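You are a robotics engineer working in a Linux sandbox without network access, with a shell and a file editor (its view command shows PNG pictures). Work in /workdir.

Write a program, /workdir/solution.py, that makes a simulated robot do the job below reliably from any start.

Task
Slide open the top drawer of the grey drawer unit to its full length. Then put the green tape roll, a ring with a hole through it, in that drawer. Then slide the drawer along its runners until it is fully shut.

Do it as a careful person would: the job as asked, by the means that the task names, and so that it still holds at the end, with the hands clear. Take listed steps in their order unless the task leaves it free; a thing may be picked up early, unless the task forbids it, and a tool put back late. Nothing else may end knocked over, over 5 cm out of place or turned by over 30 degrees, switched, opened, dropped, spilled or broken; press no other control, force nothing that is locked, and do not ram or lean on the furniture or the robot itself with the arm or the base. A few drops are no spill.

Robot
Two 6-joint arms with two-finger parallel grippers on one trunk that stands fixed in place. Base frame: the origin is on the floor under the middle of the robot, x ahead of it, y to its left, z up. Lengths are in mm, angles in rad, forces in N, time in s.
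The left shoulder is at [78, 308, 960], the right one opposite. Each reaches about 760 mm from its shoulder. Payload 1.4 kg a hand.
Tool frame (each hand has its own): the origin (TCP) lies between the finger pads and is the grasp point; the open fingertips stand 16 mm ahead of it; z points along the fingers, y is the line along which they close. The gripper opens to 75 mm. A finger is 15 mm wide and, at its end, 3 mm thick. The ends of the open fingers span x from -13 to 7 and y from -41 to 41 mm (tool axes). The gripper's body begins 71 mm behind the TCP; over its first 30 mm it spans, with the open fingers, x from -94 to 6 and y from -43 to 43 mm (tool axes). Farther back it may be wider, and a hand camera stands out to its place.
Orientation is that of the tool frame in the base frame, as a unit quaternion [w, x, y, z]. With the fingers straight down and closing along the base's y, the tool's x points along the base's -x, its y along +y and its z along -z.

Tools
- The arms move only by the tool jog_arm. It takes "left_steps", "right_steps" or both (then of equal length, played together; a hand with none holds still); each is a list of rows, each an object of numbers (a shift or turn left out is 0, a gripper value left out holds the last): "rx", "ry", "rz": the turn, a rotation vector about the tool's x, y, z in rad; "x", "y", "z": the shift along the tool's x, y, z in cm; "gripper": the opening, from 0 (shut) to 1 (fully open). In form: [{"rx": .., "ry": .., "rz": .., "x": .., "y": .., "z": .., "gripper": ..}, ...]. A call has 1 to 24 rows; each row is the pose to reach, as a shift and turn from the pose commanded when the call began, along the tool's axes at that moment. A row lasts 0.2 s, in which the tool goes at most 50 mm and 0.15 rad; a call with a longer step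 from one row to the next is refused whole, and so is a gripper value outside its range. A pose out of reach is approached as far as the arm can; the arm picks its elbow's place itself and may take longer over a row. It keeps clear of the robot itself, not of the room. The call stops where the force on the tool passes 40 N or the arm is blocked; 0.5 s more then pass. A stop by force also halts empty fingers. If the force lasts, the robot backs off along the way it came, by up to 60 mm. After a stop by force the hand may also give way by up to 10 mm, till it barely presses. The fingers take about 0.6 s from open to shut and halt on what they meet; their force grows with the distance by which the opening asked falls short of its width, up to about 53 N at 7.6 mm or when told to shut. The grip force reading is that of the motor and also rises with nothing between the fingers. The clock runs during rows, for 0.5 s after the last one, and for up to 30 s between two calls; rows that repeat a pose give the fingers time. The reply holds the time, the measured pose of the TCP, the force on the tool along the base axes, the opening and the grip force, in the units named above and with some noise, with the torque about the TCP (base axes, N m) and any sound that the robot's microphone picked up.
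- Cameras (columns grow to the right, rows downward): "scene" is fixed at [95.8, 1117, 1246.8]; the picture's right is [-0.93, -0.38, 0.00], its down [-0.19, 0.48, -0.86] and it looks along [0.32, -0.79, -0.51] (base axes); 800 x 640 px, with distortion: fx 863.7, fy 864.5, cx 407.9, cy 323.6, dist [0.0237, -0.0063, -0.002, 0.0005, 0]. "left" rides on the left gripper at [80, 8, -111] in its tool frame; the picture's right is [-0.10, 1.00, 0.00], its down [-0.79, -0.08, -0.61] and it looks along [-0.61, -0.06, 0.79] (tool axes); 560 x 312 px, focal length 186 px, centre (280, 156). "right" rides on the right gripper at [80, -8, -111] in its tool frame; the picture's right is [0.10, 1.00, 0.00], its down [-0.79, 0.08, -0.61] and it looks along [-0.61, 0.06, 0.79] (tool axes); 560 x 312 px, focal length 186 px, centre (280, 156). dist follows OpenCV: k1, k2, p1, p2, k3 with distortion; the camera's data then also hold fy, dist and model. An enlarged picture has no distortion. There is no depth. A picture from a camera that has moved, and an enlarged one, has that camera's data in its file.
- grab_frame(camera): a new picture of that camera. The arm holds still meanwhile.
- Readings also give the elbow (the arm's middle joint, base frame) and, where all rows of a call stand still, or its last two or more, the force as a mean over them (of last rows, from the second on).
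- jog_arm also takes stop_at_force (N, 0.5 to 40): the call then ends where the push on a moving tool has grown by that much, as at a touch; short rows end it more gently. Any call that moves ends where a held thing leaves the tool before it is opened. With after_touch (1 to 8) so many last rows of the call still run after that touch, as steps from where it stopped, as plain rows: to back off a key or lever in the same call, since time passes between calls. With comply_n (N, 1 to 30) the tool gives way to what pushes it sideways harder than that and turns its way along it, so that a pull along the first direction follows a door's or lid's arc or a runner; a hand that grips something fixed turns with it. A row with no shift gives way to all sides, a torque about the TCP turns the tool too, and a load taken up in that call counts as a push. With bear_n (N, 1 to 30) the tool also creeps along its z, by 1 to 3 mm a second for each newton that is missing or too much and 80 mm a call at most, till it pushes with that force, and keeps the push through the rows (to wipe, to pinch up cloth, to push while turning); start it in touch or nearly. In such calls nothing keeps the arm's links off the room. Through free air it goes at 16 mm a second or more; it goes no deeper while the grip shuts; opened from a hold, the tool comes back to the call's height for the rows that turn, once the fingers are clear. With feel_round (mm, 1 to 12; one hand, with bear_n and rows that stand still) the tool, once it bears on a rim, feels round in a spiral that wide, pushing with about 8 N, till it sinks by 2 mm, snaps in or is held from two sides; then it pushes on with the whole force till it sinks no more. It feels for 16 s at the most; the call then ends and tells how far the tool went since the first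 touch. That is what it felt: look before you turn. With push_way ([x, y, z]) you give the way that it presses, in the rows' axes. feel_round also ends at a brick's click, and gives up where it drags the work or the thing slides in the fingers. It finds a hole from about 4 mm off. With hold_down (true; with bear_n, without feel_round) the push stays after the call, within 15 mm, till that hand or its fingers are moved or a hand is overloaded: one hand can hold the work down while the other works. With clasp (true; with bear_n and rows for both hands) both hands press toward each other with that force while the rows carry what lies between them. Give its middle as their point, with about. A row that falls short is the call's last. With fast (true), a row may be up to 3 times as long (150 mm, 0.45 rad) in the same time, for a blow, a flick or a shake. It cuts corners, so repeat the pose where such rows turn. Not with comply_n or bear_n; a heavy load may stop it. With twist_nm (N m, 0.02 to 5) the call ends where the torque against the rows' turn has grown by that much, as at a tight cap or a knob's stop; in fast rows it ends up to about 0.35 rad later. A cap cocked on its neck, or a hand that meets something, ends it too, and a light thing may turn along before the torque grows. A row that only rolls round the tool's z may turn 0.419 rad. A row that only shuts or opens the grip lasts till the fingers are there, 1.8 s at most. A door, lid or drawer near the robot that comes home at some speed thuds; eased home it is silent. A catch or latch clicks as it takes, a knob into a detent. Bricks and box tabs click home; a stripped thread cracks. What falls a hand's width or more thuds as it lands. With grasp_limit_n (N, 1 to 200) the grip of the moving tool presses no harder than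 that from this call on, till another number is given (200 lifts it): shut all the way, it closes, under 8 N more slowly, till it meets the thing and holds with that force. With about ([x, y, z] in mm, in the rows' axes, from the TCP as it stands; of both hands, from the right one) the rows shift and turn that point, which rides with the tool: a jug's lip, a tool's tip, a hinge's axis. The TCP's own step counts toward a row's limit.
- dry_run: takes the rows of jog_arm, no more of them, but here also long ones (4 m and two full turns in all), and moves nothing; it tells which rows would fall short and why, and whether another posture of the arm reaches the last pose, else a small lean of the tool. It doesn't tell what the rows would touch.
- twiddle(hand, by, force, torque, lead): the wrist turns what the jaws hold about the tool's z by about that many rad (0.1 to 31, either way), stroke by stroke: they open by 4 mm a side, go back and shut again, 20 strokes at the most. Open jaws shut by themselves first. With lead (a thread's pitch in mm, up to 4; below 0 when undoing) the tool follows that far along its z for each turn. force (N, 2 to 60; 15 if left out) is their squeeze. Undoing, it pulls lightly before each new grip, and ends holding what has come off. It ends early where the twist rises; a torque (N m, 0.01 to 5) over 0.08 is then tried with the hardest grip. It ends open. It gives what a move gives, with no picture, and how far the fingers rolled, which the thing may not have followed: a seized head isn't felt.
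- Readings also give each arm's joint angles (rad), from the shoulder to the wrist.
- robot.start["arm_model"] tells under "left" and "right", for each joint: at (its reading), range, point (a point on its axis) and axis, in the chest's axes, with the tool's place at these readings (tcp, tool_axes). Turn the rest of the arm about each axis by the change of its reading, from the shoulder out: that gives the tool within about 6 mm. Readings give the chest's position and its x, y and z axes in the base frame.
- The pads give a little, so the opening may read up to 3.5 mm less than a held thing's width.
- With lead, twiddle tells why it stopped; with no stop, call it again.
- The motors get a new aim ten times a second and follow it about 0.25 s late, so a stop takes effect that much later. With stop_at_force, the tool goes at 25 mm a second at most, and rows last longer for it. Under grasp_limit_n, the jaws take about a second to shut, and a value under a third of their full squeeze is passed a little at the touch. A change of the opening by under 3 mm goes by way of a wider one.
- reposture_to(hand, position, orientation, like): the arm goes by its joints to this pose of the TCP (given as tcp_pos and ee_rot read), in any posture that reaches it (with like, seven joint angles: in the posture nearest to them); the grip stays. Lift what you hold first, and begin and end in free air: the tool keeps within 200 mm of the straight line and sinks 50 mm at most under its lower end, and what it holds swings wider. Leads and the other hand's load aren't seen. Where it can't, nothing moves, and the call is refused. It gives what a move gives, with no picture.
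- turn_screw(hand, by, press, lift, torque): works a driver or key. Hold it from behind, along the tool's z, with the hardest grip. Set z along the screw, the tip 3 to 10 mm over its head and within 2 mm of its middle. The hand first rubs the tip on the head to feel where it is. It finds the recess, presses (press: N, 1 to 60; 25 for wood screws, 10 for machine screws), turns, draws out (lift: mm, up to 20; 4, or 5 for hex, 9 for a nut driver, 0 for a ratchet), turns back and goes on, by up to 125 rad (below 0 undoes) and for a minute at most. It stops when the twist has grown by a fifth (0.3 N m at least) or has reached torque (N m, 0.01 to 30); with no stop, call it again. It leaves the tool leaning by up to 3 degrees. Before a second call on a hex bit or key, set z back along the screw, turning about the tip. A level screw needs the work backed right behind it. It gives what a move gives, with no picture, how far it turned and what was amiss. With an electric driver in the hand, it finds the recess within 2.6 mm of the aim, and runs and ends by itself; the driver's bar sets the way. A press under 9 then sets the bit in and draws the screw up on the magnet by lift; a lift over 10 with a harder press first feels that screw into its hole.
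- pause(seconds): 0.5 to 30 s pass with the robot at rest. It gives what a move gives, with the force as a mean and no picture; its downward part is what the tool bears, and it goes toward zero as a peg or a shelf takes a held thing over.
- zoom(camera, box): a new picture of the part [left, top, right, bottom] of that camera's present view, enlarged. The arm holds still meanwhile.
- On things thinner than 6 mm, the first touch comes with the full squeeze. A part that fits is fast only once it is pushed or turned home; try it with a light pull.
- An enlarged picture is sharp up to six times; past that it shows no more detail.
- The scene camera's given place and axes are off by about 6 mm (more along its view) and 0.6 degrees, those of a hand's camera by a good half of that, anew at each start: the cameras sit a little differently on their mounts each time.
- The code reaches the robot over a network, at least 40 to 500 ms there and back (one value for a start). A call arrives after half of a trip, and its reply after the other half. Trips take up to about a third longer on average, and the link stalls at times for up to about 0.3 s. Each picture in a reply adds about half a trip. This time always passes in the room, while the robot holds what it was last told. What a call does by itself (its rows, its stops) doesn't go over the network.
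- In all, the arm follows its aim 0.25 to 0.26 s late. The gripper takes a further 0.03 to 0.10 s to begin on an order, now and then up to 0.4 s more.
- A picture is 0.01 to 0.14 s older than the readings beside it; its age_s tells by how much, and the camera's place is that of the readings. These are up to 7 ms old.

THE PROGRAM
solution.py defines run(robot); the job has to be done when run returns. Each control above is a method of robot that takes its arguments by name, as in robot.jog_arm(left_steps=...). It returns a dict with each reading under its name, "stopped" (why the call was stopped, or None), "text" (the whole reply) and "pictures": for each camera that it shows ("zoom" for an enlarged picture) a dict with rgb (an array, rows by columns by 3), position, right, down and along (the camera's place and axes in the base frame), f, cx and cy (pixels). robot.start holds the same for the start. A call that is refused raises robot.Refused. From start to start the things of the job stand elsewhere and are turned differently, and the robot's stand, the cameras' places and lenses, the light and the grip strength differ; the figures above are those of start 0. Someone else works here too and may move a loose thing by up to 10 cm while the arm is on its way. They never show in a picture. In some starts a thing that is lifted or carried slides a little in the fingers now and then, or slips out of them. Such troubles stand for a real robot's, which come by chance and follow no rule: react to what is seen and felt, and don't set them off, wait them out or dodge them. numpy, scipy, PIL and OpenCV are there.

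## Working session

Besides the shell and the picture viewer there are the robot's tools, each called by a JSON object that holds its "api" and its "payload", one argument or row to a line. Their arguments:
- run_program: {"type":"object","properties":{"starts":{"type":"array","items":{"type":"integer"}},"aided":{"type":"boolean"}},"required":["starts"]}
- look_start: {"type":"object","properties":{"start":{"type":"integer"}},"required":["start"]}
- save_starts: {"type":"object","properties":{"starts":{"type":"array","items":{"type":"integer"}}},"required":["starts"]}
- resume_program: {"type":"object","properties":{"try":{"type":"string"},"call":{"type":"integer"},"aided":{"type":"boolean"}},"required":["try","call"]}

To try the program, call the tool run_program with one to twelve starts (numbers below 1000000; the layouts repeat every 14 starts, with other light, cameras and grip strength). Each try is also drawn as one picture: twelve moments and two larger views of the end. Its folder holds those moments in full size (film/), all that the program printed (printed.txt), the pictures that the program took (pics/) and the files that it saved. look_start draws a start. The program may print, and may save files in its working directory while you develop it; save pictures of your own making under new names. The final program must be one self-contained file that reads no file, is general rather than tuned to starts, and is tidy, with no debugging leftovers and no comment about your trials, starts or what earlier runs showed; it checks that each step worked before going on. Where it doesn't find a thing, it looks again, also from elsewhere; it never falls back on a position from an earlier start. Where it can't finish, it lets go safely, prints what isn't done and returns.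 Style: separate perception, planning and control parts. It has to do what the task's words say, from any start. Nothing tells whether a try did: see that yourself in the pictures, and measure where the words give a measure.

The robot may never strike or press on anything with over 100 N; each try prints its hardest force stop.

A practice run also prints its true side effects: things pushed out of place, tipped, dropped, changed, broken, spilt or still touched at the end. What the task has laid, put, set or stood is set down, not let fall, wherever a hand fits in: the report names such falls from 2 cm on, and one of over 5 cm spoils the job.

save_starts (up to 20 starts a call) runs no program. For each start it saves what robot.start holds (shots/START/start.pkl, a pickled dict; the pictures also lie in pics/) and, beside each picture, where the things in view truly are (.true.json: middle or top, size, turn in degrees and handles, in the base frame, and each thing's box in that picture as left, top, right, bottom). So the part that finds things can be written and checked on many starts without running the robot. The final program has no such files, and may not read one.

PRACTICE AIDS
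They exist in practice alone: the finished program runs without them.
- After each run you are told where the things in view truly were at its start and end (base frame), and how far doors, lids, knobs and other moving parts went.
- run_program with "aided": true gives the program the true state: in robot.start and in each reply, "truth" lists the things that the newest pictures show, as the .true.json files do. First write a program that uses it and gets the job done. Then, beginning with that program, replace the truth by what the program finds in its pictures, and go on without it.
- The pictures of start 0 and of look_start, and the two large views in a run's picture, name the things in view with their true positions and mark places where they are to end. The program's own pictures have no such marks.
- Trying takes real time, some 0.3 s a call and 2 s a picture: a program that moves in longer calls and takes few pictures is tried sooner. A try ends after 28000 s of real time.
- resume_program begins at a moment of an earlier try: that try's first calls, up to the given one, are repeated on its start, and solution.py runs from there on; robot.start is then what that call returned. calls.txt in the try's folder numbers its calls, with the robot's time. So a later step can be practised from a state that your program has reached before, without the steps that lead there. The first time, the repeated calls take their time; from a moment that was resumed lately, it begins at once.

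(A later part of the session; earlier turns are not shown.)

View /workdir/runs/014_start2/film.png

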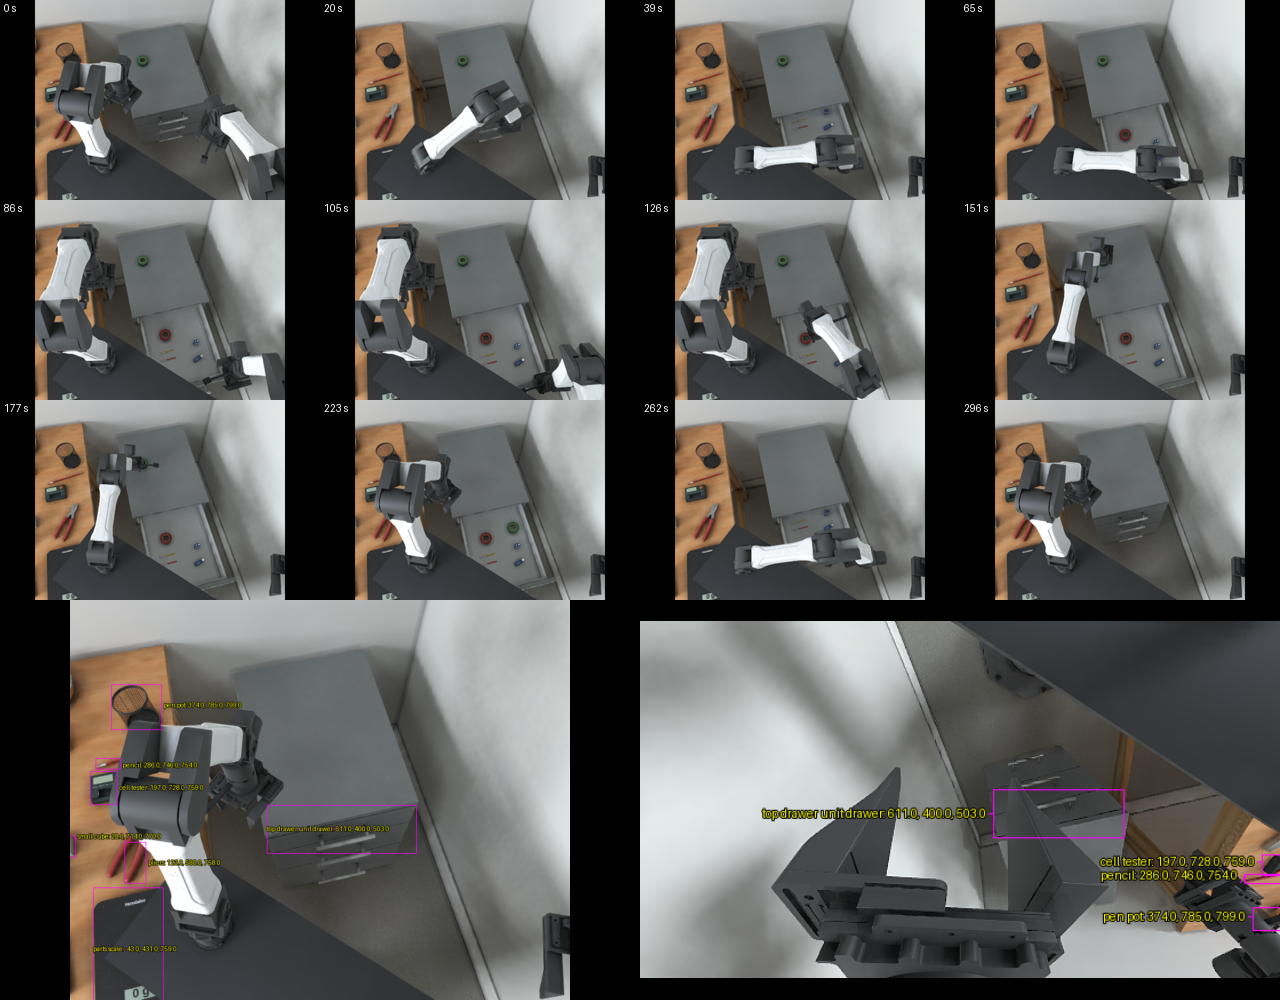

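```bash
cd /workdir && wc -l src/*.py && cat src/a_head.py src/b_see.py
```

```text
  134 src/a_head.py
  440 src/b_see.py
  326 src/c_plan.py
  112 src/d_ctl.py
  397 src/e_job.py
 1409 total
"""Open the top drawer fully, lay the green tape roll in it, and shut the drawer.

Lengths are in mm, angles in rad. Poses are 4 x 4 matrices. The "unit frame" has its
origin on the floor under the shut top handle, x along the way the drawers open, z up.

Parts: geometry, perception (pictures to poses), planning (poses and ways for the arms),
control (moving an arm), and the job itself.
"""
import itertools
import re
from dataclasses import dataclass

import cv2
import numpy as np
from scipy import ndimage
from scipy.optimize import least_squares
from scipy.spatial.transform import Rotation

# The drawer unit's make, in the unit frame.
FRONT, BACK, HALF_WIDTH, FOOT, TOP = -37.0, -592.0, 210.0, 48.0, 600.0
BAR_HEIGHTS, BAR_HALF, BAR_RADIUS = (516.0, 367.0, 157.0), 85.0, 6.0
GAP_HEIGHTS = (576.0, 457.5, 278.0)
PANEL_BACK, PANEL_FOOT, PANEL_TOP = -55.0, 459.0, 574.0
TRAY_FRONT, TRAY_FLOOR, TRAY_RIM = -68.0, 490.0, 550.0
WALL_INNER, WALL_OUTER = 166.0, 178.0
TRAVEL = 455.0

# The tape roll's make.
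TAPE_RADIUS, TAPE_CORE_RADIUS, TAPE_HEIGHT = 31.0, 19.0, 19.0

# The robot's make, in the base frame.
FULL_OPENING, COLUMN_RADIUS = 75.0, 85.0
PLATFORM = np.array([[[-250.0, -460.0, 780.0], [160.0, 460.0, 858.0]]])

X, Y, Z = np.eye(3)


class Trouble(Exception):
    """A step did not work out."""


# ======================================================================================
# Geometry
# ======================================================================================

def normed(v):
    v = np.asarray(v, float)
    return v / np.linalg.norm(v, axis=-1, keepdims=True)


def dot(a, b):
    return (a * b).sum(axis=-1)


def turn(vector):
    return Rotation.from_rotvec(vector).as_matrix()


def turn_vector(matrix):
    return Rotation.from_matrix(matrix).as_rotvec()


def pose(axes=np.eye(3), place=(0.0, 0.0, 0.0)):
    result = np.eye(4)
    result[:3, :3], result[:3, 3] = axes, place
    return result


def inverse(p):
    return pose(p[:3, :3].T, -p[:3, :3].T @ p[:3, 3])


def apply(p, points):
    return np.asarray(points, float) @ p[:3, :3].T + p[:3, 3]


def shifted(p, by):
    return pose(p[:3, :3], p[:3, 3] + by)


def raised(p, height):
    return shifted(p, Z * max(0.0, height - p[2, 3]))


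def backed(p, distance):
    """The pose drawn back along the tool's fingers."""
    return shifted(p, -distance * p[:3, 2])


def heading(azimuth):
    return np.array([np.cos(azimuth), np.sin(azimuth), 0.0])


def azimuth_of(v):
    return np.arctan2(v[1], v[0])


def leaning(azimuth, lean, roll=0.0):
    """Tool axes with the fingers leaning from straight down toward an azimuth."""
    return turn(Z * azimuth) @ turn(Y * (np.pi - lean)) @ turn(Z * roll)


def gap_between(a, b):
    """Distance and angle between two poses."""
    return (np.linalg.norm(a[:3, 3] - b[:3, 3]),
            np.linalg.norm(turn_vector(a[:3, :3].T @ b[:3, :3])))


def line_of_poses(a, b, step=30.0, turn_step=0.1):
    """Evenly spaced poses after a, up to b."""
    distance, angle = gap_between(a, b)
    count = max(1, int(np.ceil(max(distance / step, angle / turn_step))))
    shares = np.arange(1, count + 1)[:, None] / count
    poses = np.tile(np.eye(4), (count, 1, 1))
    poses[:, :3, :3] = a[:3, :3] @ turn(shares * turn_vector(a[:3, :3].T @ b[:3, :3]))
    poses[:, :3, 3] = a[:3, 3] + shares * (b[:3, 3] - a[:3, 3])
    return poses


def poses_through(stops, step=30.0, turn_step=0.1):
    """Poses on straight lines from the first stop through the others."""
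    return np.concatenate([line_of_poses(a, b, step, turn_step) for a, b in itertools.pairwise(stops)])


def unit_boxes(opening, spread=0.0):
    """The unit's solid parts as (low corner, high corner), with its top drawer out by opening +- spread."""
    under, least, most = TRAY_FLOOR - 12, opening - spread, opening + spread
    return np.array([
        [[BACK, -HALF_WIDTH, FOOT], [FRONT, HALF_WIDTH, TOP]],
        [[PANEL_BACK + least, -HALF_WIDTH, PANEL_FOOT], [FRONT + most, HALF_WIDTH, PANEL_TOP]],
        [[TRAY_FRONT + least, -WALL_OUTER, under], [FRONT + most, WALL_OUTER, TRAY_RIM]],
        [[TRAY_FRONT, -WALL_OUTER, under], [FRONT + most, WALL_OUTER, TRAY_FLOOR]],
        [[TRAY_FRONT, -WALL_OUTER, under], [FRONT + most, -WALL_INNER, TRAY_RIM]],
        [[TRAY_FRONT, WALL_INNER, under], [FRONT + most, WALL_OUTER, TRAY_RIM]]])
# ======================================================================================
# Perception
# ======================================================================================

class View:
    """An undistorted picture with its camera; for a hand camera also the tool's reading."""

    def __init__(self, picture, tool=None, mount_error=(0.0, 0.0, 0.0), width=None):
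        self.rgb = np.ascontiguousarray(picture["rgb"], np.uint8)
        self.focal = np.array([picture["f"], picture.get("fy", picture["f"])], float)
        self.centre = np.array([picture["cx"], picture["cy"]], float)
        axes = np.array([picture[k] for k in ("right", "down", "along")], float).T
        self.camera = pose(Rotation.from_matrix(axes).as_matrix(), picture["position"])
        self.shade = np.log(self.rgb.astype(np.float32).mean(axis=2) + 10)
        self.tool = tool
        self.hidden = np.zeros(self.shade.shape, np.uint8)
        if tool is not None:
            self.mount = shifted(inverse(tool) @ self.camera, mount_error)
            self.camera = tool @ self.mount
        if width is not None:
            self._hide_gripper(width)

    def _hide_gripper(self, width):
        body = [(x, y, z) for x in (-94, 6) for y in (-50, 50) for z in (-65, -115)]
        fingers = [[(x, side * (width / 2 + y), z) for x, y, z in
                    ((7, 0, 16), (7, 3, 16), (-10, 0, 16), (-94, 0, -60),
                     (10, 0, -65), (8, 24, -54), (10, 25, -65))]
                   for side in (-1, 1)]
        for part in [body] + fingers:
            outline = cv2.convexHull(self.project(self.mount, part).round().astype(np.int32))
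            cv2.fillConvexPoly(self.hidden, outline, 1)
            cv2.polylines(self.hidden, [outline], True, 1, int(self.focal[0] / 30))

    def project(self, camera, points):
        local = apply(inverse(camera), points)
        return local[..., :2] / np.maximum(local[..., 2:], 1.0) * self.focal + self.centre

    def rays(self, camera, pixels):
        flat = (np.asarray(pixels, float) - self.centre) / self.focal
        return np.concatenate([flat, np.ones_like(flat[..., :1])], -1) @ camera[:3, :3].T

    def on_level(self, camera, pixels, height):
        rays = self.rays(camera, pixels)
        return camera[:3, 3] + rays * (height - camera[2, 3]) / np.minimum(rays[..., 2:], -1e-3)

    def sample(self, layer, pixels):
        """Values of a layer at pixels; NaN beyond the picture and where the gripper is."""
        layer = np.where(self.hidden > 0, np.nan, layer).astype(np.float32)
        where = np.moveaxis(np.asarray(pixels)[..., ::-1], -1, 0)
        return ndimage.map_coordinates(layer, where, order=1, cval=np.nan, prefilter=False)


def unblocked(eye, points, boxes):
    """Which points the eye sees past the boxes."""
    way = (points - eye)[:, None, :] + 1e-9
    low, high = (boxes[:, 0] + 1.5 - eye) / way, (boxes[:, 1] - 1.5 - eye) / way
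    enter, leave = np.minimum(low, high).max(axis=2), np.maximum(low, high).min(axis=2)
    return ~((enter < leave) & (enter < 1) & (leave > 0)).any(axis=1)


# ---- The drawer unit: its edges are fitted to a hand camera's picture ----

STEP, SEAM, BRIGHT_INSIDE = range(3)


def unit_lines(eye, opening):
    """The unit's lines as (start, end, kind, moves with the drawer, a point inside)."""
    lines = []

    def add(a, b, kind=STEP, moves=False, inside=None):
        by = X * opening * moves
        lines.append((np.add(a, by), np.add(b, by), kind, moves,
                      np.add(a if inside is None else inside, by)))

    def across(x, half, z, kind=STEP, moves=False):
        add((x, -half, z), (x, half, z), kind, moves)

    def rod(a, b, radius, kind, moves):
        side = radius * normed(np.cross(b - a, eye - a - X * opening * moves))
        for sign in (-1, 1):
            add(a + sign * side, b + sign * side, kind, moves, a)
            if kind == BRIGHT_INSIDE:
                end = (a + b + sign * (b - a)) / 2
                add(end - 0.7 * side, end + 0.7 * side, kind, moves, (a + b) / 2)

    is_open = opening > 25
    for height in BAR_HEIGHTS:
        moves = height == BAR_HEIGHTS[0]
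        rod(Z * height - Y * BAR_HALF, Z * height + Y * BAR_HALF, BAR_RADIUS, BRIGHT_INSIDE, moves)
    for height in GAP_HEIGHTS[2 * is_open:]:
        across(FRONT, HALF_WIDTH, height, SEAM)
    for x, z in ((FRONT, TOP), (FRONT, FOOT), (BACK, TOP)):
        across(x, HALF_WIDTH, z)
    for sign in (-1, 1):
        y = sign * HALF_WIDTH
        add((FRONT, y, TOP), (BACK, y, TOP))
        add((FRONT, y, FOOT), (FRONT, y, PANEL_FOOT if is_open else TOP))
        if is_open:
            length = TRAY_FRONT + opening
            add((FRONT, y, PANEL_TOP), (PANEL_BACK, y, PANEL_TOP), moves=True)
            for y, z, kind in ((WALL_OUTER, TRAY_RIM, STEP), (WALL_INNER, TRAY_RIM, STEP),
                               (WALL_INNER, TRAY_FLOOR, SEAM)):
                add((FRONT, sign * y, z), (length, sign * y, z), kind)
    if is_open:
        across(FRONT, HALF_WIDTH, GAP_HEIGHTS[0] + 2)
        across(FRONT, HALF_WIDTH, PANEL_TOP, moves=True)
        across(PANEL_BACK, HALF_WIDTH, PANEL_TOP, moves=True)
        across(TRAY_FRONT, WALL_INNER, TRAY_FLOOR, SEAM, moves=True)
    return lines


def line_pieces(view, camera, opening, spacing=12.0):
    """Short visible pieces of the unit's lines, about evenly spaced in the picture."""
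    eye, boxes, rows = camera[:3, 3], unit_boxes(opening), []
    bars = np.array([[opening * (z == BAR_HEIGHTS[0]), 0, z] for z in BAR_HEIGHTS])[:, None]
    bars = bars + np.outer((-1, 1), (BAR_RADIUS + 2, BAR_HALF, BAR_RADIUS + 2))
    size = np.array(view.shade.shape[::-1])
    for a, b, kind, moves, inside in unit_lines(eye, opening):
        length = np.linalg.norm(b - a)
        count = max(1, int(length / 5)) if length > 20 else 1
        points = a + (b - a) * (np.arange(count)[:, None] + 0.5) / count
        pixels = view.project(camera, points)
        seen = ((points - eye) @ camera[:3, 2] > 30) & ((pixels > 0) & (pixels < size - 1)).all(1)
        seen &= unblocked(eye, points, boxes if kind == BRIGHT_INSIDE else np.vstack([boxes, bars]))
        points, pixels = points[seen], pixels[seen]
        along = view.project(camera, points + (b - a) / length) - pixels
        scale = np.linalg.norm(along, axis=1)
        run = np.floor(np.cumsum(scale * length / count) / spacing + 0.5)
        for i in np.flatnonzero((np.diff(run, prepend=0) > 0) | (count == 1)):
            normal = np.array([along[i, 1], -along[i, 0]]) / max(scale[i], 1e-6)
            if (view.project(camera, points[i] + normed(inside - a + 1e-9)) - pixels[i]) @ normal < 0:
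                normal = -normal
            half = min(spacing, scale[i] * length) / 2
            rows.append([*points[i], *pixels[i], *normal, half, kind, moves])
    rows = np.array(rows).reshape(-1, 10)
    return rows[view.hidden[rows[:, 4].astype(int), rows[:, 3].astype(int)] == 0]


def strongest_peaks(response, offsets, keep):
    """Offsets and heights of the highest local maxima in each row."""
    left, mid, right = response[:, :-2], response[:, 1:-1], response[:, 2:]
    height = np.nan_to_num(np.where((mid > left) & (mid >= right), np.maximum(mid, 0), 0))
    with np.errstate(all="ignore"):
        fine = np.clip(np.nan_to_num(0.5 * (left - right) / (left - 2 * mid + right)), -0.5, 0.5)
    best = np.argsort(-height, axis=1)[:, :keep]
    places = offsets[1:-1] + fine * (offsets[1] - offsets[0])
    return np.take_along_axis(places, best, 1), np.take_along_axis(height, best, 1)


def edge_candidates(view, pieces, reach):
    """For each piece, where across it the picture shows such a line, and how clearly (0 to 1)."""
    offsets = np.arange(-reach - 4.0, reach + 5.0)
    normal, kind = pieces[:, 5:7], pieces[:, 8:9]
    along = normal[:, ::-1] * (1, -1) * pieces[:, 7:8]
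    pixels = (pieces[:, None, None, 3:5] + offsets[:, None, None] * normal[:, None, None]
              + np.linspace(-1, 1, 7)[:, None] * along[:, None, None])
    profile = view.sample(view.shade, pixels).mean(axis=2)
    slope = ndimage.gaussian_filter1d(profile, 0.9, order=1, truncate=3, mode="nearest")
    dip = ndimage.correlate1d(profile, np.array([1, 1, -1, -2, -1, 1, 1]) / 6, mode="nearest")
    response = np.where(kind == STEP, abs(slope), np.where(kind == SEAM, dip, slope / 2))
    places, heights = strongest_peaks(response, offsets, 3 + int(reach) // 5)
    return places, heights ** 2 / (heights ** 2 + 0.012 ** 2)


@dataclass
class UnitFit:
    """The tool's pose in the unit frame and the drawer's opening, as a picture shows them."""
    tool: np.ndarray
    opening: float
    score: float = 0.0
    share: float = 0.0

    def changed(self, by, score=0.0, share=0.0):
        return UnitFit(pose(turn(by[:3]) @ self.tool[:3, :3], self.tool[:3, 3] + by[3:6]),
                       self.opening + by[6], score, share)

    def change_from(self, other):
        return np.r_[turn_vector(self.tool[:3, :3] @ other.tool[:3, :3].T),
                     self.tool[:3, 3] - other.tool[:3, 3], self.opening - other.opening]


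def align(slopes, places, strengths, present, starts):
    """Bring line pieces onto their candidates, from one or many starts about the present state.

    A state counts each unknown in units of its doubt; slopes tells how far that moves each piece.
    Gives the distinct results, best first, as (state, score, share of the pieces matched).
    """
    places = places + (slopes @ present)[:, None]

    def match(states, blur):
        misses = places - (states @ slopes.T)[..., None]
        weights = strengths * np.exp(-0.5 * (misses / blur) ** 2)
        pick = weights.argmax(axis=2)[..., None]
        return (np.take_along_axis(weights, pick, 2)[..., 0],
                np.take_along_axis(misses, pick, 2)[..., 0])

    def merit(states, blur):
        return match(states, blur)[0].sum(axis=1) - 0.5 * (states ** 2).sum(axis=1)

    states, blurs = present[None], (2.5, 2.0, 1.5, 1.2, 1.0, 1.0)
    if starts > 1:
        states = present + np.random.default_rng(0).normal(size=(starts, len(present)))
        states, blurs = states[np.argsort(-merit(states, 5.0))[:starts // 20]], (6, 5, 4, 3) + blurs
    for blur in blurs:
        weights, misses = match(states, blur)
        weights = weights / blur ** 2
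        normal = (weights[:, None] * slopes.T) @ slopes + np.eye(len(present))
        pull = (weights * misses) @ slopes - states
        states = states + np.linalg.solve(normal, pull[..., None])[..., 0]
    merits, shares, results = merit(states, 1.2), match(states, 1.2)[0].mean(axis=1), []
    for i in np.argsort(-merits):
        if len(results) < 4 and all(abs(slopes @ (states[i] - r[0])).max() > 3 for r in results):
            results.append((states[i], merits[i], shares[i]))
    return results


def refit_unit(view, fit, guess, doubt, reach, starts):
    """Better fits near a fit, held to the guess by the doubt of each unknown."""
    pieces = line_pieces(view, fit.tool @ view.mount, fit.opening)
    if len(pieces) < 8:
        return []
    moved = [view.project(fit.changed(by).tool @ view.mount,
                          pieces[:, :3] + by[6] * pieces[:, 9:] * X) for by in np.diag(doubt) / 100]
    slopes = ((np.array(moved) - pieces[:, 3:5]) * pieces[:, 5:7]).sum(axis=2).T * 100
    results = align(slopes, *edge_candidates(view, pieces, reach), fit.change_from(guess) / doubt, starts)
    return [guess.changed(state * doubt, score, share) for state, score, share in results]


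def fit_unit(view, guess, turn_doubt, shift_doubt, opening_doubt):
    """The best fit of the unit near a guess, or None."""
    doubt = np.r_[[turn_doubt] * 3, [shift_doubt] * 3, opening_doubt]
    fits = refit_unit(view, guess, guess, doubt, 45, 3000)
    for reach in (10, 6, 5):
        fits = [better for fit in fits for better in refit_unit(view, fit, guess, doubt, reach, 1)]
    return max(fits, key=lambda fit: fit.score, default=None)


def handle_guesses(view, count=6, cell=5.0):
    """Level poses of the unit at which bright bars line up with its three handles."""
    ridges = cv2.morphologyEx(cv2.GaussianBlur(view.shade, (0, 0), 0.7), cv2.MORPH_TOPHAT,
                              cv2.getStructuringElement(cv2.MORPH_ELLIPSE, (11, 11)))
    ridges = np.clip((ridges - 0.08) / 0.25, 0, 1)
    ridges *= cv2.cvtColor(view.rgb, cv2.COLOR_RGB2HSV)[..., 1] < 90
    xs, ys = np.meshgrid(np.arange(100, 1000, cell), np.arange(-900, 900, cell))
    layers = [np.nan_to_num(view.sample(ridges, view.project(
        view.camera, np.dstack([xs, ys, np.full_like(xs, height)])))) for height in BAR_HEIGHTS]
    u, v = np.meshgrid(*[np.arange(-28, 29) * cell] * 2)
    yaws, scores = np.radians(np.arange(0, 180, 5)), []
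    for yaw in yaws:
        off, along = abs(u * np.cos(yaw) + v * np.sin(yaw)), abs(v * np.cos(yaw) - u * np.sin(yaw))
        bar = (off < 6) & (along < BAR_HALF)
        beside = (off > 14) & (off < 30) & (along < BAR_HALF)
        beyond = (off < 6) & (along > BAR_HALF + 15) & (along < BAR_HALF + 50)
        kernel = (bar / bar.sum() - beside / beside.sum() - 0.7 * beyond / beyond.sum())
        scores.append(sum(cv2.dilate(cv2.filter2D(layer, -1, kernel), np.ones((slack, slack)))
                          for layer, slack in zip(layers, (1, 5, 11))))
    best, best_yaw, guesses = np.max(scores, axis=0), np.argmax(scores, axis=0), []
    for _ in range(count):
        i = np.unravel_index(best.argmax(), best.shape)
        place, yaw = np.array([xs[i], ys[i], 0]), yaws[best_yaw[i]]
        if heading(yaw) @ place > 0:
            yaw += np.pi
        guesses.append(pose(turn(Z * yaw), place))
        best[np.hypot(xs - xs[i], ys - ys[i]) < 50] = -np.inf
    return guesses


def search_unit(view):
    """The best fit of the shut unit anywhere in a hand camera's picture, or None."""
    fits = [fit_unit(view, UnitFit(inverse(guess) @ view.tool, 0.0), 0.05, 25.0, 0.1)
            for guess in handle_guesses(view)]
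    return max(filter(None, fits), key=lambda fit: fit.score, default=None)


# ---- The camera's true seat on the hand: from the outline of the open fingers ----

FINGER_EDGES = (
    ((7.9, 39.7, 12), (7.9, 44.4, -14), (7.9, 53.2, -35), (7.9, 60.7, -54)),
    ((-7.7, 37.5, 10), (-16.9, 37.5, 0), (-26.3, 37.5, -15), (-37.0, 37.5, -32)),
    ((6.6, 37.5, 5), (11.7, 37.5, -50)))


def mount_error(views, doubt=3.0):
    """How far the camera sits from its given place (tool axes), from views with open fingers."""
    points, ways = np.array([
        (a + share * (b - a), (b - a) / 6)
        for edge in FINGER_EDGES for side in (-1, 1)
        for a, b in itertools.pairwise(np.multiply(edge, (1, side, 1)))
        for share in (1 / 6, 1 / 2, 5 / 6)]).swapaxes(0, 1)
    evidence = []
    for view in views:
        pixels = view.project(view.mount, points)
        along = view.project(view.mount, points + ways) - pixels
        normals = normed(along[:, ::-1] * (1, -1))
        pieces = np.c_[points, pixels, normals, np.linalg.norm(along, axis=1), np.full(len(points), STEP)]
        moved = np.array([view.project(shifted(view.mount, by), points) for by in np.eye(3) * doubt])
        evidence.append((((moved - pixels) * normals).sum(axis=2).T, *edge_candidates(view, pieces, 16)))
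    state, _, share = align(*map(np.concatenate, zip(*evidence)), np.zeros(3), 600)[0]
    return state * doubt if share > 0.5 else np.zeros(3)


# ---- The tape roll: its outline is fitted to a green patch ----

@dataclass
class Tape:
    centre: np.ndarray
    axis: np.ndarray

    def seen_from(self, frame):
        return Tape(apply(frame, self.centre), frame[:3, :3] @ self.axis)

    def half_height(self):
        upright = abs(self.axis[2])
        return TAPE_HEIGHT / 2 * upright + TAPE_RADIUS * np.sqrt(max(0.0, 1 - upright ** 2))


def green_patches(view):
    """Masks of the green patches in a picture, largest first."""
    red, green, blue = np.moveaxis(cv2.GaussianBlur(view.rgb.astype(np.float32), (0, 0), 0.6), 2, 0)
    cast = np.median(green) / np.array([np.median(red), np.median(blue)])
    red, blue = red * np.clip(cast[0], 0.85, 1.15), blue * np.clip(cast[1], 0.85, 1.15)
    mask = (green - np.maximum(red, blue)) / (green + 15) > 0.16
    labels, count = ndimage.label(cv2.morphologyEx(mask.astype(np.uint8), cv2.MORPH_OPEN, np.ones((2, 2))))
    sizes = np.bincount(labels.ravel(), minlength=count + 1)[1:]
    return [ndimage.binary_dilation(labels == i + 1) & mask for i in np.argsort(-sizes)[:6] if sizes[i] >= 20]


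def patch_rim(view, patch):
    """Pixels along a patch's rim, except where the gripper or the picture's edge cuts it."""
    soft = cv2.resize(cv2.GaussianBlur(patch.astype(np.float32), (0, 0), 0.7), None, fx=3, fy=3)
    contours, _ = cv2.findContours((soft > 0.5).astype(np.uint8), cv2.RETR_LIST, cv2.CHAIN_APPROX_NONE)
    if not contours:
        return np.zeros((0, 2))
    rim = (np.vstack(contours)[:, 0] - 1) / 3
    inside = ((rim > 1.5) & (rim < np.array(patch.shape[::-1]) - 2.5)).all(axis=1)
    rim = rim[inside & np.isfinite(view.sample(view.shade, rim))]
    return rim[::max(1, len(rim) // 200)]


def fit_tape(view, camera, patch, guess, height_doubt, tilt_doubt):
    """The roll whose outline and core match a patch, near a guess; None if none does."""
    rim = patch_rim(view, patch)
    if len(rim) < 25:
        return None
    ring = np.array([heading(a) for a in np.linspace(0, 2 * np.pi, 60, endpoint=False)])
    body = np.vstack([ring * TAPE_RADIUS + Z * z * TAPE_HEIGHT / 2 for z in (-1, 1)])
    core = ring * TAPE_CORE_RADIUS + Z * TAPE_HEIGHT / 2
    ways = np.array([heading(a)[:2] for a in np.linspace(0, 2 * np.pi, 120, endpoint=False)]).T
    lying = Rotation.align_vectors([guess.axis], [Z])[0].as_matrix()

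    def placed(state):
        return pose(lying @ turn([state[3], state[4], 0]), state[:3])

    def misses(state):
        outside = [(rim @ ways - (view.project(camera, apply(placed(state), shape)) @ ways).max(0)).max(1)
                   for shape in (body, core)]
        return np.where(abs(outside[0]) < abs(outside[1]), *outside)

    def residuals(state):
        return np.r_[misses(state) * 0.5, (state[2] - guess.centre[2]) / height_doubt, state[3:] / tilt_doubt]

    state = np.r_[guess.centre, 0, 0]
    for slack in (4.0, 0.7):
        state = least_squares(residuals, state, loss="soft_l1", f_scale=slack,
                              x_scale=[1, 1, 1, 0.02, 0.02], max_nfev=40).x
    size = TAPE_RADIUS * view.focal[0] / np.linalg.norm(state[:3] - camera[:3, 3])
    matched = abs(misses(state)) < 1 + 0.05 * size
    spokes = rim[matched] - view.project(camera, state[:3])
    sectors = np.unique(np.floor(azimuth_of(spokes.T) * 6 / np.pi))
    if matched.mean() < 0.7 or len(sectors) < 6:
        return None
    return Tape(state[:3], placed(state)[:3, 2])


def rests_at(point, opening, slack=40.0):
    """Whether a point is over the unit's top or the open tray, at a roll's height."""
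    x, y, z = point
    if z > (TOP + TRAY_RIM) / 2:
        return BACK - slack < x < FRONT + slack and abs(y) < HALF_WIDTH + slack
    return FRONT - slack < x < TRAY_FRONT + opening + slack and abs(y) < WALL_INNER + slack


def find_tape(view, camera, opening):
    """The roll lying on the unit's top or in its tray (unit frame), or None."""
    found = []
    for patch in green_patches(view):
        middle = np.argwhere(patch).mean(axis=0)[::-1]
        for floor in (TOP, TRAY_FLOOR):
            guess = Tape(view.on_level(camera, middle, floor + TAPE_HEIGHT / 2), Z)
            if rests_at(guess.centre, opening, 80.0):
                tape = fit_tape(view, camera, patch, guess, 5.0, 0.03)
                if tape and abs(tape.centre[2] - guess.centre[2]) < 35 and rests_at(tape.centre, opening):
                    found.append((abs(tape.centre[2] - guess.centre[2]), tape))
    return min(found, key=lambda entry: entry[0], default=(0, None))[1]


def find_held_tape(view, guess):
    """The roll between the fingers (tool frame), or None."""
    patches = green_patches(view)
    tape = patches and fit_tape(view, view.mount, np.any(patches[:3], axis=0), guess, 15.0, 0.2)
    return tape if tape and np.linalg.norm(tape.centre - guess.centre) < 35 else None


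# ---- What else lies in the drawer ----

class TrayMap:
    """Which cells of the open tray's floor were seen, and which of them hold something."""
    CELL = 4.0

    def __init__(self, opening):
        self.opening = opening
        xs, ys = np.meshgrid(np.arange(FRONT, TRAY_FRONT + opening - 20, self.CELL),
                             np.arange(-WALL_INNER + 14, WALL_INNER - 13, self.CELL), indexing="ij")
        self.cells = np.dstack([xs, ys, np.full_like(xs, TRAY_FLOOR)])
        self.seen = np.zeros(xs.shape, bool)
        self.taken = np.zeros(xs.shape, bool)
        self.room = np.zeros(xs.shape)

    def add(self, view, camera):
        pixels = view.project(camera, self.cells)
        colours = np.log(cv2.GaussianBlur(view.rgb.astype(np.float32), (0, 0), 0.8) + 10)
        floor = np.dstack([view.sample(colours[..., c], pixels) for c in range(3)])
        seen = unblocked(camera[:3, 3], self.cells.reshape(-1, 3), unit_boxes(self.opening))
        seen = seen.reshape(self.seen.shape) & np.isfinite(floor[..., 0])
        seen = ndimage.binary_erosion(seen, iterations=2, border_value=1)
        if not seen.any():
            return
        nearest = ndimage.distance_transform_edt(~seen, return_distances=False, return_indices=True)
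        floor = floor[tuple(nearest)]
        odd = floor - ndimage.median_filter(floor, size=(27, 27, 1), mode="reflect")
        self.taken |= seen & ((abs(odd).max(axis=2) > 0.2) | (np.ptp(odd, axis=2) > 0.12))
        self.seen |= seen
        self.room = ndimage.distance_transform_edt(self.seen & ~self.taken) * self.CELL

    def room_at(self, points):
        """How far points are, in plan, from anything taken or unseen."""
        index = (np.asarray(points)[..., :2] - self.cells[0, 0, :2]) / self.CELL
        return ndimage.map_coordinates(self.room, np.moveaxis(index, -1, 0), order=1, mode="nearest")
```

```bash
cd /workdir && cat src/c_plan.py
```

```text
# ======================================================================================
# Planning
# ======================================================================================

class Survey:
    """Where the unit stands, how far it is open, and how far each arm's readings are off."""

    def __init__(self):
        self.unit = np.eye(4)
        self.opening, self.opening_doubt = 0.0, 0.1
        self.sightings = []
        self.errors = {}

    def add(self, side, reading, seen):
        """Take in that the tool, read at one pose, was seen at another (unit frame)."""
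        self.sightings.append((reading, seen))
        read, saw = np.array(self.sightings).swapaxes(0, 1)
        a, b = (p[:, :3, 3] - p[:, :3, 3].mean(axis=0) for p in (read, saw))
        by_places = (a.T @ b)[:2, :2] / (5.0 ** 2 * np.sqrt(len(a)))
        by_axes = (read[:, :3, :3] @ saw[:, :3, :3].swapaxes(1, 2)).mean(axis=0)[:2, :2] / (2 * 0.04 ** 2)
        fit = by_places + by_axes
        axes = turn(Z * np.arctan2(fit[1, 0] - fit[0, 1], fit[0, 0] + fit[1, 1]))
        self.unit = pose(axes, (read[:, :3, 3] - saw[:, :3, 3] @ axes.T).mean(axis=0) * (1, 1, 0))
        true = self.unit @ seen
        self.errors[side] = pose(true[:3, :3] @ reading[:3, :3].T, true[:3, 3] - reading[:3, 3])

    def error(self, side):
        return self.errors.get(side, np.eye(4))

    def doubts(self, side, reading):
        """How far the tool may be turned and shifted from where it is reckoned to be."""
        if side not in self.errors:
            return 0.06, 22.0
        distance, angle = gap_between(self.sightings[-1][0], reading)
        change = min(1.0, distance / 600 + angle / 3)
        return 0.015 + 0.025 * change, 4.0 + 8.0 * change

    def in_unit(self, side, reading):
        error = self.error(side)
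        return inverse(self.unit) @ pose(error[:3, :3] @ reading[:3, :3], reading[:3, 3] + error[:3, 3])

    def as_read(self, side, poses):
        error, result = self.error(side), self.unit @ poses
        result[..., :3, :3] = error[:3, :3].T @ result[..., :3, :3]
        result[..., :3, 3] -= error[:3, 3]
        return result

    def full_opening(self):
        """How far the drawer can come out: to the end of its runners, or to the robot's column."""
        x, y, _ = inverse(self.unit)[:3, 3]
        limits = [TRAVEL]
        for front, half_width in ((BAR_RADIUS, BAR_HALF), (FRONT, HALF_WIDTH)):
            aside = max(0.0, abs(y) - half_width)
            if aside < COLUMN_RADIUS:
                limits.append(x - np.sqrt(COLUMN_RADIUS ** 2 - aside ** 2) - front)
        return min(limits)


class ArmModel:
    """An arm's joints: base yaw, three pitches, wrist yaw and roll."""
    SHOULDER_OUT, UPPER_ARM, FOREARM, ELBOW_SET, WRIST = 20.0, 264.0, 252.2, 0.24, 74.0
    TCP_FROM_WRIST = np.array([44.0, 0.0, 166.3])
    LIMITS = np.array([[-1.45, 2.0], [0.0, 3.0], [-1.47, 1.47], [-1.4, 1.4], [-1.98, 1.98]])

    def __init__(self, description, chest):
        self.base = np.array([*description["point"][0][:2], description["point"][1][2]]) + chest

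    def solve(self, poses):
        """For tool poses as read: in joint range, shoulder-to-wrist stretch, and balls round the links."""
        x, z = poses[:, :3, 0], poses[:, :3, 2]
        wrist = poses[:, :3, 3] - poses[:, :3, :3] @ self.TCP_FROM_WRIST
        out = normed((wrist - self.base) * (1, 1, 0))
        across = np.cross(Z, out)
        hand = normed(z - across * dot(z, across)[:, None])
        under = np.cross(across, hand)
        shoulder, knuckle = self.base + self.SHOULDER_OUT * out, wrist - self.WRIST * hand
        stretch = np.linalg.norm(knuckle - shoulder, axis=1)

        def pitch(v):
            return np.arctan2(dot(v, out), v[:, 2])

        a, b = self.UPPER_ARM, self.FOREARM
        bend = np.arccos(np.clip((stretch ** 2 - a ** 2 - b ** 2) / (2 * a * b), -1, 1))
        lift = pitch(knuckle - shoulder) - np.arctan2(b * np.sin(bend), a + b * np.cos(bend))
        joints = np.c_[lift, bend + self.ELBOW_SET, pitch(hand) % (2 * np.pi) - lift - bend - self.ELBOW_SET,
                       np.arcsin(np.clip(dot(z, across), -1, 1)),
                       np.arctan2(dot(np.cross(under, x), z), dot(under, x))]
        in_range = ((joints > self.LIMITS[:, 0]) & (joints < self.LIMITS[:, 1])).all(axis=1)
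        elbow = shoulder + a * (np.sin(lift)[:, None] * out + np.cos(lift)[:, None] * Z)
        balls = [(wrist - 65 * under, 48), (knuckle, 55)]
        balls += [(elbow + share * (knuckle - elbow), 52) for share in (0, 0.2, 0.4, 0.6, 0.8)]
        balls += [(shoulder + share * (elbow - shoulder), 45) for share in (0.5, 0.75)]
        centres, radii = zip(*balls)
        return in_range, stretch, np.stack(centres, axis=1), np.array(radii)


def hand_balls(width):
    """Balls (centre in the tool frame, radius with a margin) that cover the hand."""
    half = width / 2
    paired = [(0, half + 1.5, 10, 6), (-5, half + 4, -15, 14), (-22, half + 6, -25, 14),
              (-42, half + 8, -42, 16), (-62, half + 10, -50, 20), (-86, half + 10, -58, 22),
              (2, half + 14, -60, 20), (-2, 36, -80, 22), (-86, 36, -80, 22)]
    single = [(-44, 0, -115, 42), (-44, 0, -165, 42), (88, 0, -121, 29), (40, 0, -120, 18)]
    balls = np.array(paired + [(x, -y, z, r) for x, y, z, r in paired] + single, float)
    return balls[:, :3], balls[:, 3]


def box_distances(points, boxes):
    beyond = np.maximum(boxes[:, 0] - points[..., None, :], points[..., None, :] - boxes[:, 1])
    return (np.linalg.norm(np.maximum(beyond, 0), axis=-1) + np.minimum(beyond.max(axis=-1), 0)).min(axis=-1)


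def longest_run(values, good):
    """The first and last value of the longest unbroken run of good ones."""
    labels, _ = ndimage.label(good)
    run = values[labels == np.bincount(labels)[1:].argmax() + 1]
    return run[0], run[-1]


def first_of(options, good):
    return options[good.argmax()] if good.any() else None


PAST_SHUT = 25.0


@dataclass
class Hold:
    """A grip on a part of the drawer: the tool's pose is origin shifted along x, from low to high."""
    origin: np.ndarray
    thickness: float
    width: float
    low: float = 0.0
    high: float = 0.0

    @property
    def shuts(self):
        return self.low < -10

    def at(self, x):
        return shifted(self.origin, X * x)


class Planner:
    """Poses and ways for one arm, in the unit frame."""
    LANE_HALF, BODY_MARGIN = 330.0, 22.0
    EASY_STRETCH, FAR_STRETCH, FULL_STRETCH = 502.0, 509.0, 514.0
    CLUTTER_TOP = TRAY_FLOOR + 55

    def __init__(self, side, model, survey):
        self.side, self.model, self.survey = side, model, survey

    def margins(self, poses, width=FULL_OPENING, stretch=EASY_STRETCH, boxes=None, tray=None):
        """For each pose, the least room left to any obstacle; -inf where the arm can't take it."""
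        poses = np.reshape(poses, (-1, 4, 4))
        in_range, stretches, links, link_radii = self.model.solve(self.survey.as_read(self.side, poses))
        centres, hand_radii = hand_balls(width)
        hand = centres @ poses[:, :3, :3].swapaxes(1, 2) + poses[:, None, :3, 3]
        balls = np.concatenate([hand, apply(inverse(self.survey.unit), links)], axis=1)
        in_base = apply(self.survey.unit, balls)
        room = np.min([box_distances(balls, unit_boxes(self.survey.opening) if boxes is None else boxes),
                       box_distances(in_base, PLATFORM) - self.BODY_MARGIN,
                       np.linalg.norm(in_base[..., :2], axis=-1) - COLUMN_RADIUS], axis=0)
        beside = self.LANE_HALF - abs(hand[..., 1])
        if tray is not None:
            beside = np.minimum(beside, np.hypot(tray.room_at(hand), np.maximum(hand[..., 2] - self.CLUTTER_TOP, 0)))
        room[:, :len(centres)] = np.minimum(room[:, :len(centres)], beside)
        room = (room - np.r_[hand_radii, link_radii]).min(axis=1)
        return np.where(in_range & (stretches <= stretch), room, -np.inf)

    def free(self, *args, **options):
        return self.margins(*args, **options) >= 0

    def base(self):
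        return apply(inverse(self.survey.unit), self.model.base)

    def facing(self, point):
        return azimuth_of(point - self.base())

    def ways(self, start, goal, width):
        """Lists of poses to pass from start to goal that keep clear; roomy and short ones first."""
        boxes = unit_boxes(self.survey.opening, 2 * self.survey.opening_doubt)

        def room(*stops):
            return self.margins(poses_through(stops, 12.0), width, self.FULL_STRETCH, boxes).min()

        def exits(end, needed):
            out = heading(self.facing(end[:3, 3]))
            options = [shifted(end, Z * up + out * away) for up in (0, 45, 100, 160, 230) for away in (0, 70, -70, 140)]
            return options[:1] + [option for option in options[1:] if room(end, option) >= needed]

        def length(stops):
            return sum(gap_between(a, b)[0] for a, b in itertools.pairwise([start, *stops, goal]))

        ends = self.margins([start, goal], width, np.inf, boxes)
        tight = np.where(np.isfinite(ends), np.minimum(ends - 2, 10.0), 10.0)
        pairs = sorted(itertools.product(exits(start, tight[0]), exits(goal, tight[1])), key=length)
        facing = self.facing((start[:3, 3] + goal[:3, 3]) / 2)
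        hubs = [pose(leaning(facing, 0.3), self.base() * (1, 1, 0) + out * heading(facing) + Z * height)
                for out, height in itertools.product((380.0, 450.0), (720.0, 800.0))]
        detours = sorted(((a, hub, b) for a, b in pairs[::5] for hub in hubs), key=length)
        direct = pairs[:1] if gap_between(start, goal)[0] < 70 else []
        for options, needed in ((direct, tight.min()), (pairs, 15.0), (pairs, tight.min()), (detours, tight.min())):
            for stops in options:
                if room(*stops) >= needed:
                    yield [b for a, b in itertools.pairwise([start, *stops, goal]) if not np.allclose(a, b)] or [goal]

    def parking(self, home):
        """A folded pose, turned from the other arm as far as the lane or the home pose shows room."""
        facings = np.pi + np.linspace(0.4, -1.0, 8) * (1 if self.side == "left" else -1)
        aside = abs(self.base()[1] + 300 * np.sin(facings))
        facing = facings[(aside <= max(self.LANE_HALF - 45, abs(home[1, 3]), aside.min())).argmax()]
        return pose(leaning(facing, 0.0), self.base() + 200 * heading(facing) + 40 * Z)

    def stroke_margins(self, hold, xs, boxes):
        """The room left at places along a hold, both in the grip and drawn back from it."""
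        return np.min([self.margins([backed(hold.at(x), back) for x in xs], hold.width, boxes=boxes)
                       for back in (0, 55)], axis=0)

    def front_holds(self):
        """Grips on the handle's bar and over the drawer's front; low and high are openings."""
        rolls = (-np.pi / 2, np.pi / 2)
        holds = [Hold(pose(leaning(np.pi, lean, roll), Z * BAR_HEIGHTS[0]), 2 * BAR_RADIUS, 38.0)
                 for lean in np.radians(np.arange(20, 56, 5)) for roll in rolls]
        holds += [Hold(pose(leaning(np.pi, 0.0, roll), ((FRONT + TRAY_FRONT) / 2, y, TRAY_RIM - 4)),
                       FRONT - TRAY_FRONT, 66.0) for y in (-120.0, -60.0, 0.0, 60.0, 120.0) for roll in rolls]
        openings = np.arange(-PAST_SHUT, TRAVEL + 61, 5.0)
        for hold in holds:
            on_bar = hold.origin[0, 3] == 0
            margins = self.stroke_margins(hold, openings, unit_boxes(0.0, 0.0 if on_bar else 20.0))
            good = np.where(on_bar & (openings < 0), np.isfinite(margins), margins >= 0)
            if good.any():
                hold.low, hold.high = longest_run(openings, good)
        return [hold for hold in holds if hold.high > hold.low]

    def wall_hold(self, sense):
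        """The grip on a side wall of the tray that gives the longest stroke out (1) or in (-1), or None."""
        xs, opening, best, best_worth = np.arange(0.0, TRAVEL, 5.0), self.survey.opening, None, 30.0
        for y, azimuth, lean in itertools.product((-1, 1), (np.pi, 0.0), (0.0, 0.2, -0.2)):
            origin = pose(leaning(azimuth, lean), (0, y * (WALL_INNER + WALL_OUTER) / 2, TRAY_RIM - 14))
            hold = Hold(origin, WALL_OUTER - WALL_INNER, 52.0)
            follows = self.stroke_margins(hold, xs, unit_boxes(2 * TRAVEL) + 10 * X) >= 0
            if not follows.any():
                continue
            low, high = longest_run(xs, follows)
            grips = self.stroke_margins(hold, xs, unit_boxes(opening, 20.0)) >= 0
            starts = xs[grips & (xs >= low) & (xs <= min(high, TRAY_FRONT + opening - 35))]
            if len(starts):
                hold.low, hold.high = (starts[0], high) if sense > 0 else (low, starts[-1])
                worth = hold.high - hold.low - 80 * abs(lean) - 30 * (azimuth == 0)
                if worth > best_worth:
                    best, best_worth = hold, worth
        return best

    def view_of(self, target, distance):
        """A pose from which the camera sees a point just past the fingertips, or None."""
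        options = []
        for swing, lean in itertools.product((0.0, 0.5, -0.5), (0.0, 0.2, 0.4, 0.6, 0.8)):
            axes = leaning(self.facing(target) + swing, lean)
            options.append(pose(axes, target - axes @ (80 - 0.36 * distance, 0, 0.93 * distance - 111)))
        return first_of(options, self.margins(options) > 10)

    def tray_view(self, x):
        """A pose that shows both walls of the open tray, with the picture's long side along it; or None."""
        near, options = np.sign(self.base()[1]), []
        for lean, height, side, along in itertools.product(
                (0.25, 0.12, 0.0), (850, 820, 790), (near, -near), (0, -30, 30, -60, 60)):
            axes = leaning(-side * np.pi / 2, -lean)
            eye = np.array([x + along, side * (WALL_OUTER - (height - TRAY_RIM) * np.tan(lean)), height])
            options.append(pose(axes, eye - axes @ (80, 0, -111)))
        return first_of(options, self.margins(options, 0.0) > 10)

    def grasps(self, centre, most_lean):
        """Grasps across a roll that lies flat, the most upright first."""
        swings = np.radians([0, 15, -15, 30, -30, 50, -50, 70, -70, 90, -90])
        options = []
        for lean, swing in itertools.product(np.radians(np.arange(0, most_lean + 1, 2.5)), swings):
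            axes = leaning(self.facing(centre) + swing, lean)
            place = centre - axes @ (-1.5, 0, 9)
            place[2] = centre[2] - TAPE_HEIGHT / 2 + 4 + 16 * np.cos(lean) + 7 * np.sin(lean)
            options.append(pose(axes, place))
        return options

    def grasp(self, centre, tray=None):
        """The most upright grasp across a roll that lies flat, or None."""
        options = self.grasps(centre, 45)
        return first_of(options, self.free(options, tray=tray) & self.free([backed(p, 70) for p in options]))

    def hook(self, centre):
        """A pose with the shut fingertips on a far roll, in the mouth of its hole if they get there; or None."""
        facing, options = self.facing(centre), []
        roll = np.sign(np.sin(facing)) * -1.7
        for short, lean in sorted(itertools.product((0, 3, 6, 10, 15, 20, 24), np.arange(35, 61, 2.5)), key=sum):
            axes = leaning(facing, np.radians(lean), roll)
            options.append(pose(axes, centre - short * heading(facing) + Z * TAPE_HEIGHT / 2 - axes @ (-3, 0, 16)))
        return first_of(options, self.free(options, 0.0, self.FAR_STRETCH)
                        & self.free([backed(p, 60) for p in options], 0.0))

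    def nearer_spot(self, centre):
        """The closest spot well inside the unit's top where a roll is easy to grasp, or None."""
        xs, ys = np.meshgrid(np.arange(FRONT - 52, BACK, -8.0), np.arange(-HALF_WIDTH + 50, HALF_WIDTH - 49, 8.0))
        spots = np.c_[xs.ravel(), ys.ravel(), np.full(xs.size, centre[2])]
        spots = spots[np.argsort(np.linalg.norm(spots - centre, axis=1))]
        options = [pose(leaning(self.facing(spot), np.radians(38)), spot + Z * 12) for spot in spots]
        return first_of(spots, self.free(options))

    def set_down(self, axes, held, tray):
        """The tool's pose that rests the held roll on the freest part of the tray, or None."""
        xs, ys = np.meshgrid(np.arange(FRONT + 60, TRAY_FRONT + tray.opening - 50, 12.0), np.arange(-108.0, 109.0, 12.0))
        spots = np.c_[xs.ravel(), ys.ravel(), np.full(xs.size, TRAY_FLOOR)]
        spots = spots[tray.room_at(spots) > TAPE_RADIUS + 6]
        best, best_worth = None, -np.inf
        for swing in np.radians(np.arange(-90, 91, 15)) if len(spots) else ():
            turned = pose(turn(Z * swing) @ axes)
            tape = held.seen_from(turned)
            options = np.array([shifted(turned, spot + Z * tape.half_height() - tape.centre) for spot in spots])
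            clear = np.min([self.margins([shifted(p, Z * up) for p in options], tray=tray)
                            for up in (0.0, 40.0, 130.0)], axis=0)
            worth = (np.minimum(tray.room_at(spots) - TAPE_RADIUS, 35) + 3 * np.minimum(clear, 6)
                     - 6 * abs(swing) - 0.03 * spots[:, 0])
            worth[clear < 0] = -np.inf
            if worth.max() > best_worth:
                best, best_worth = options[worth.argmax()], worth.max()
        return best
```

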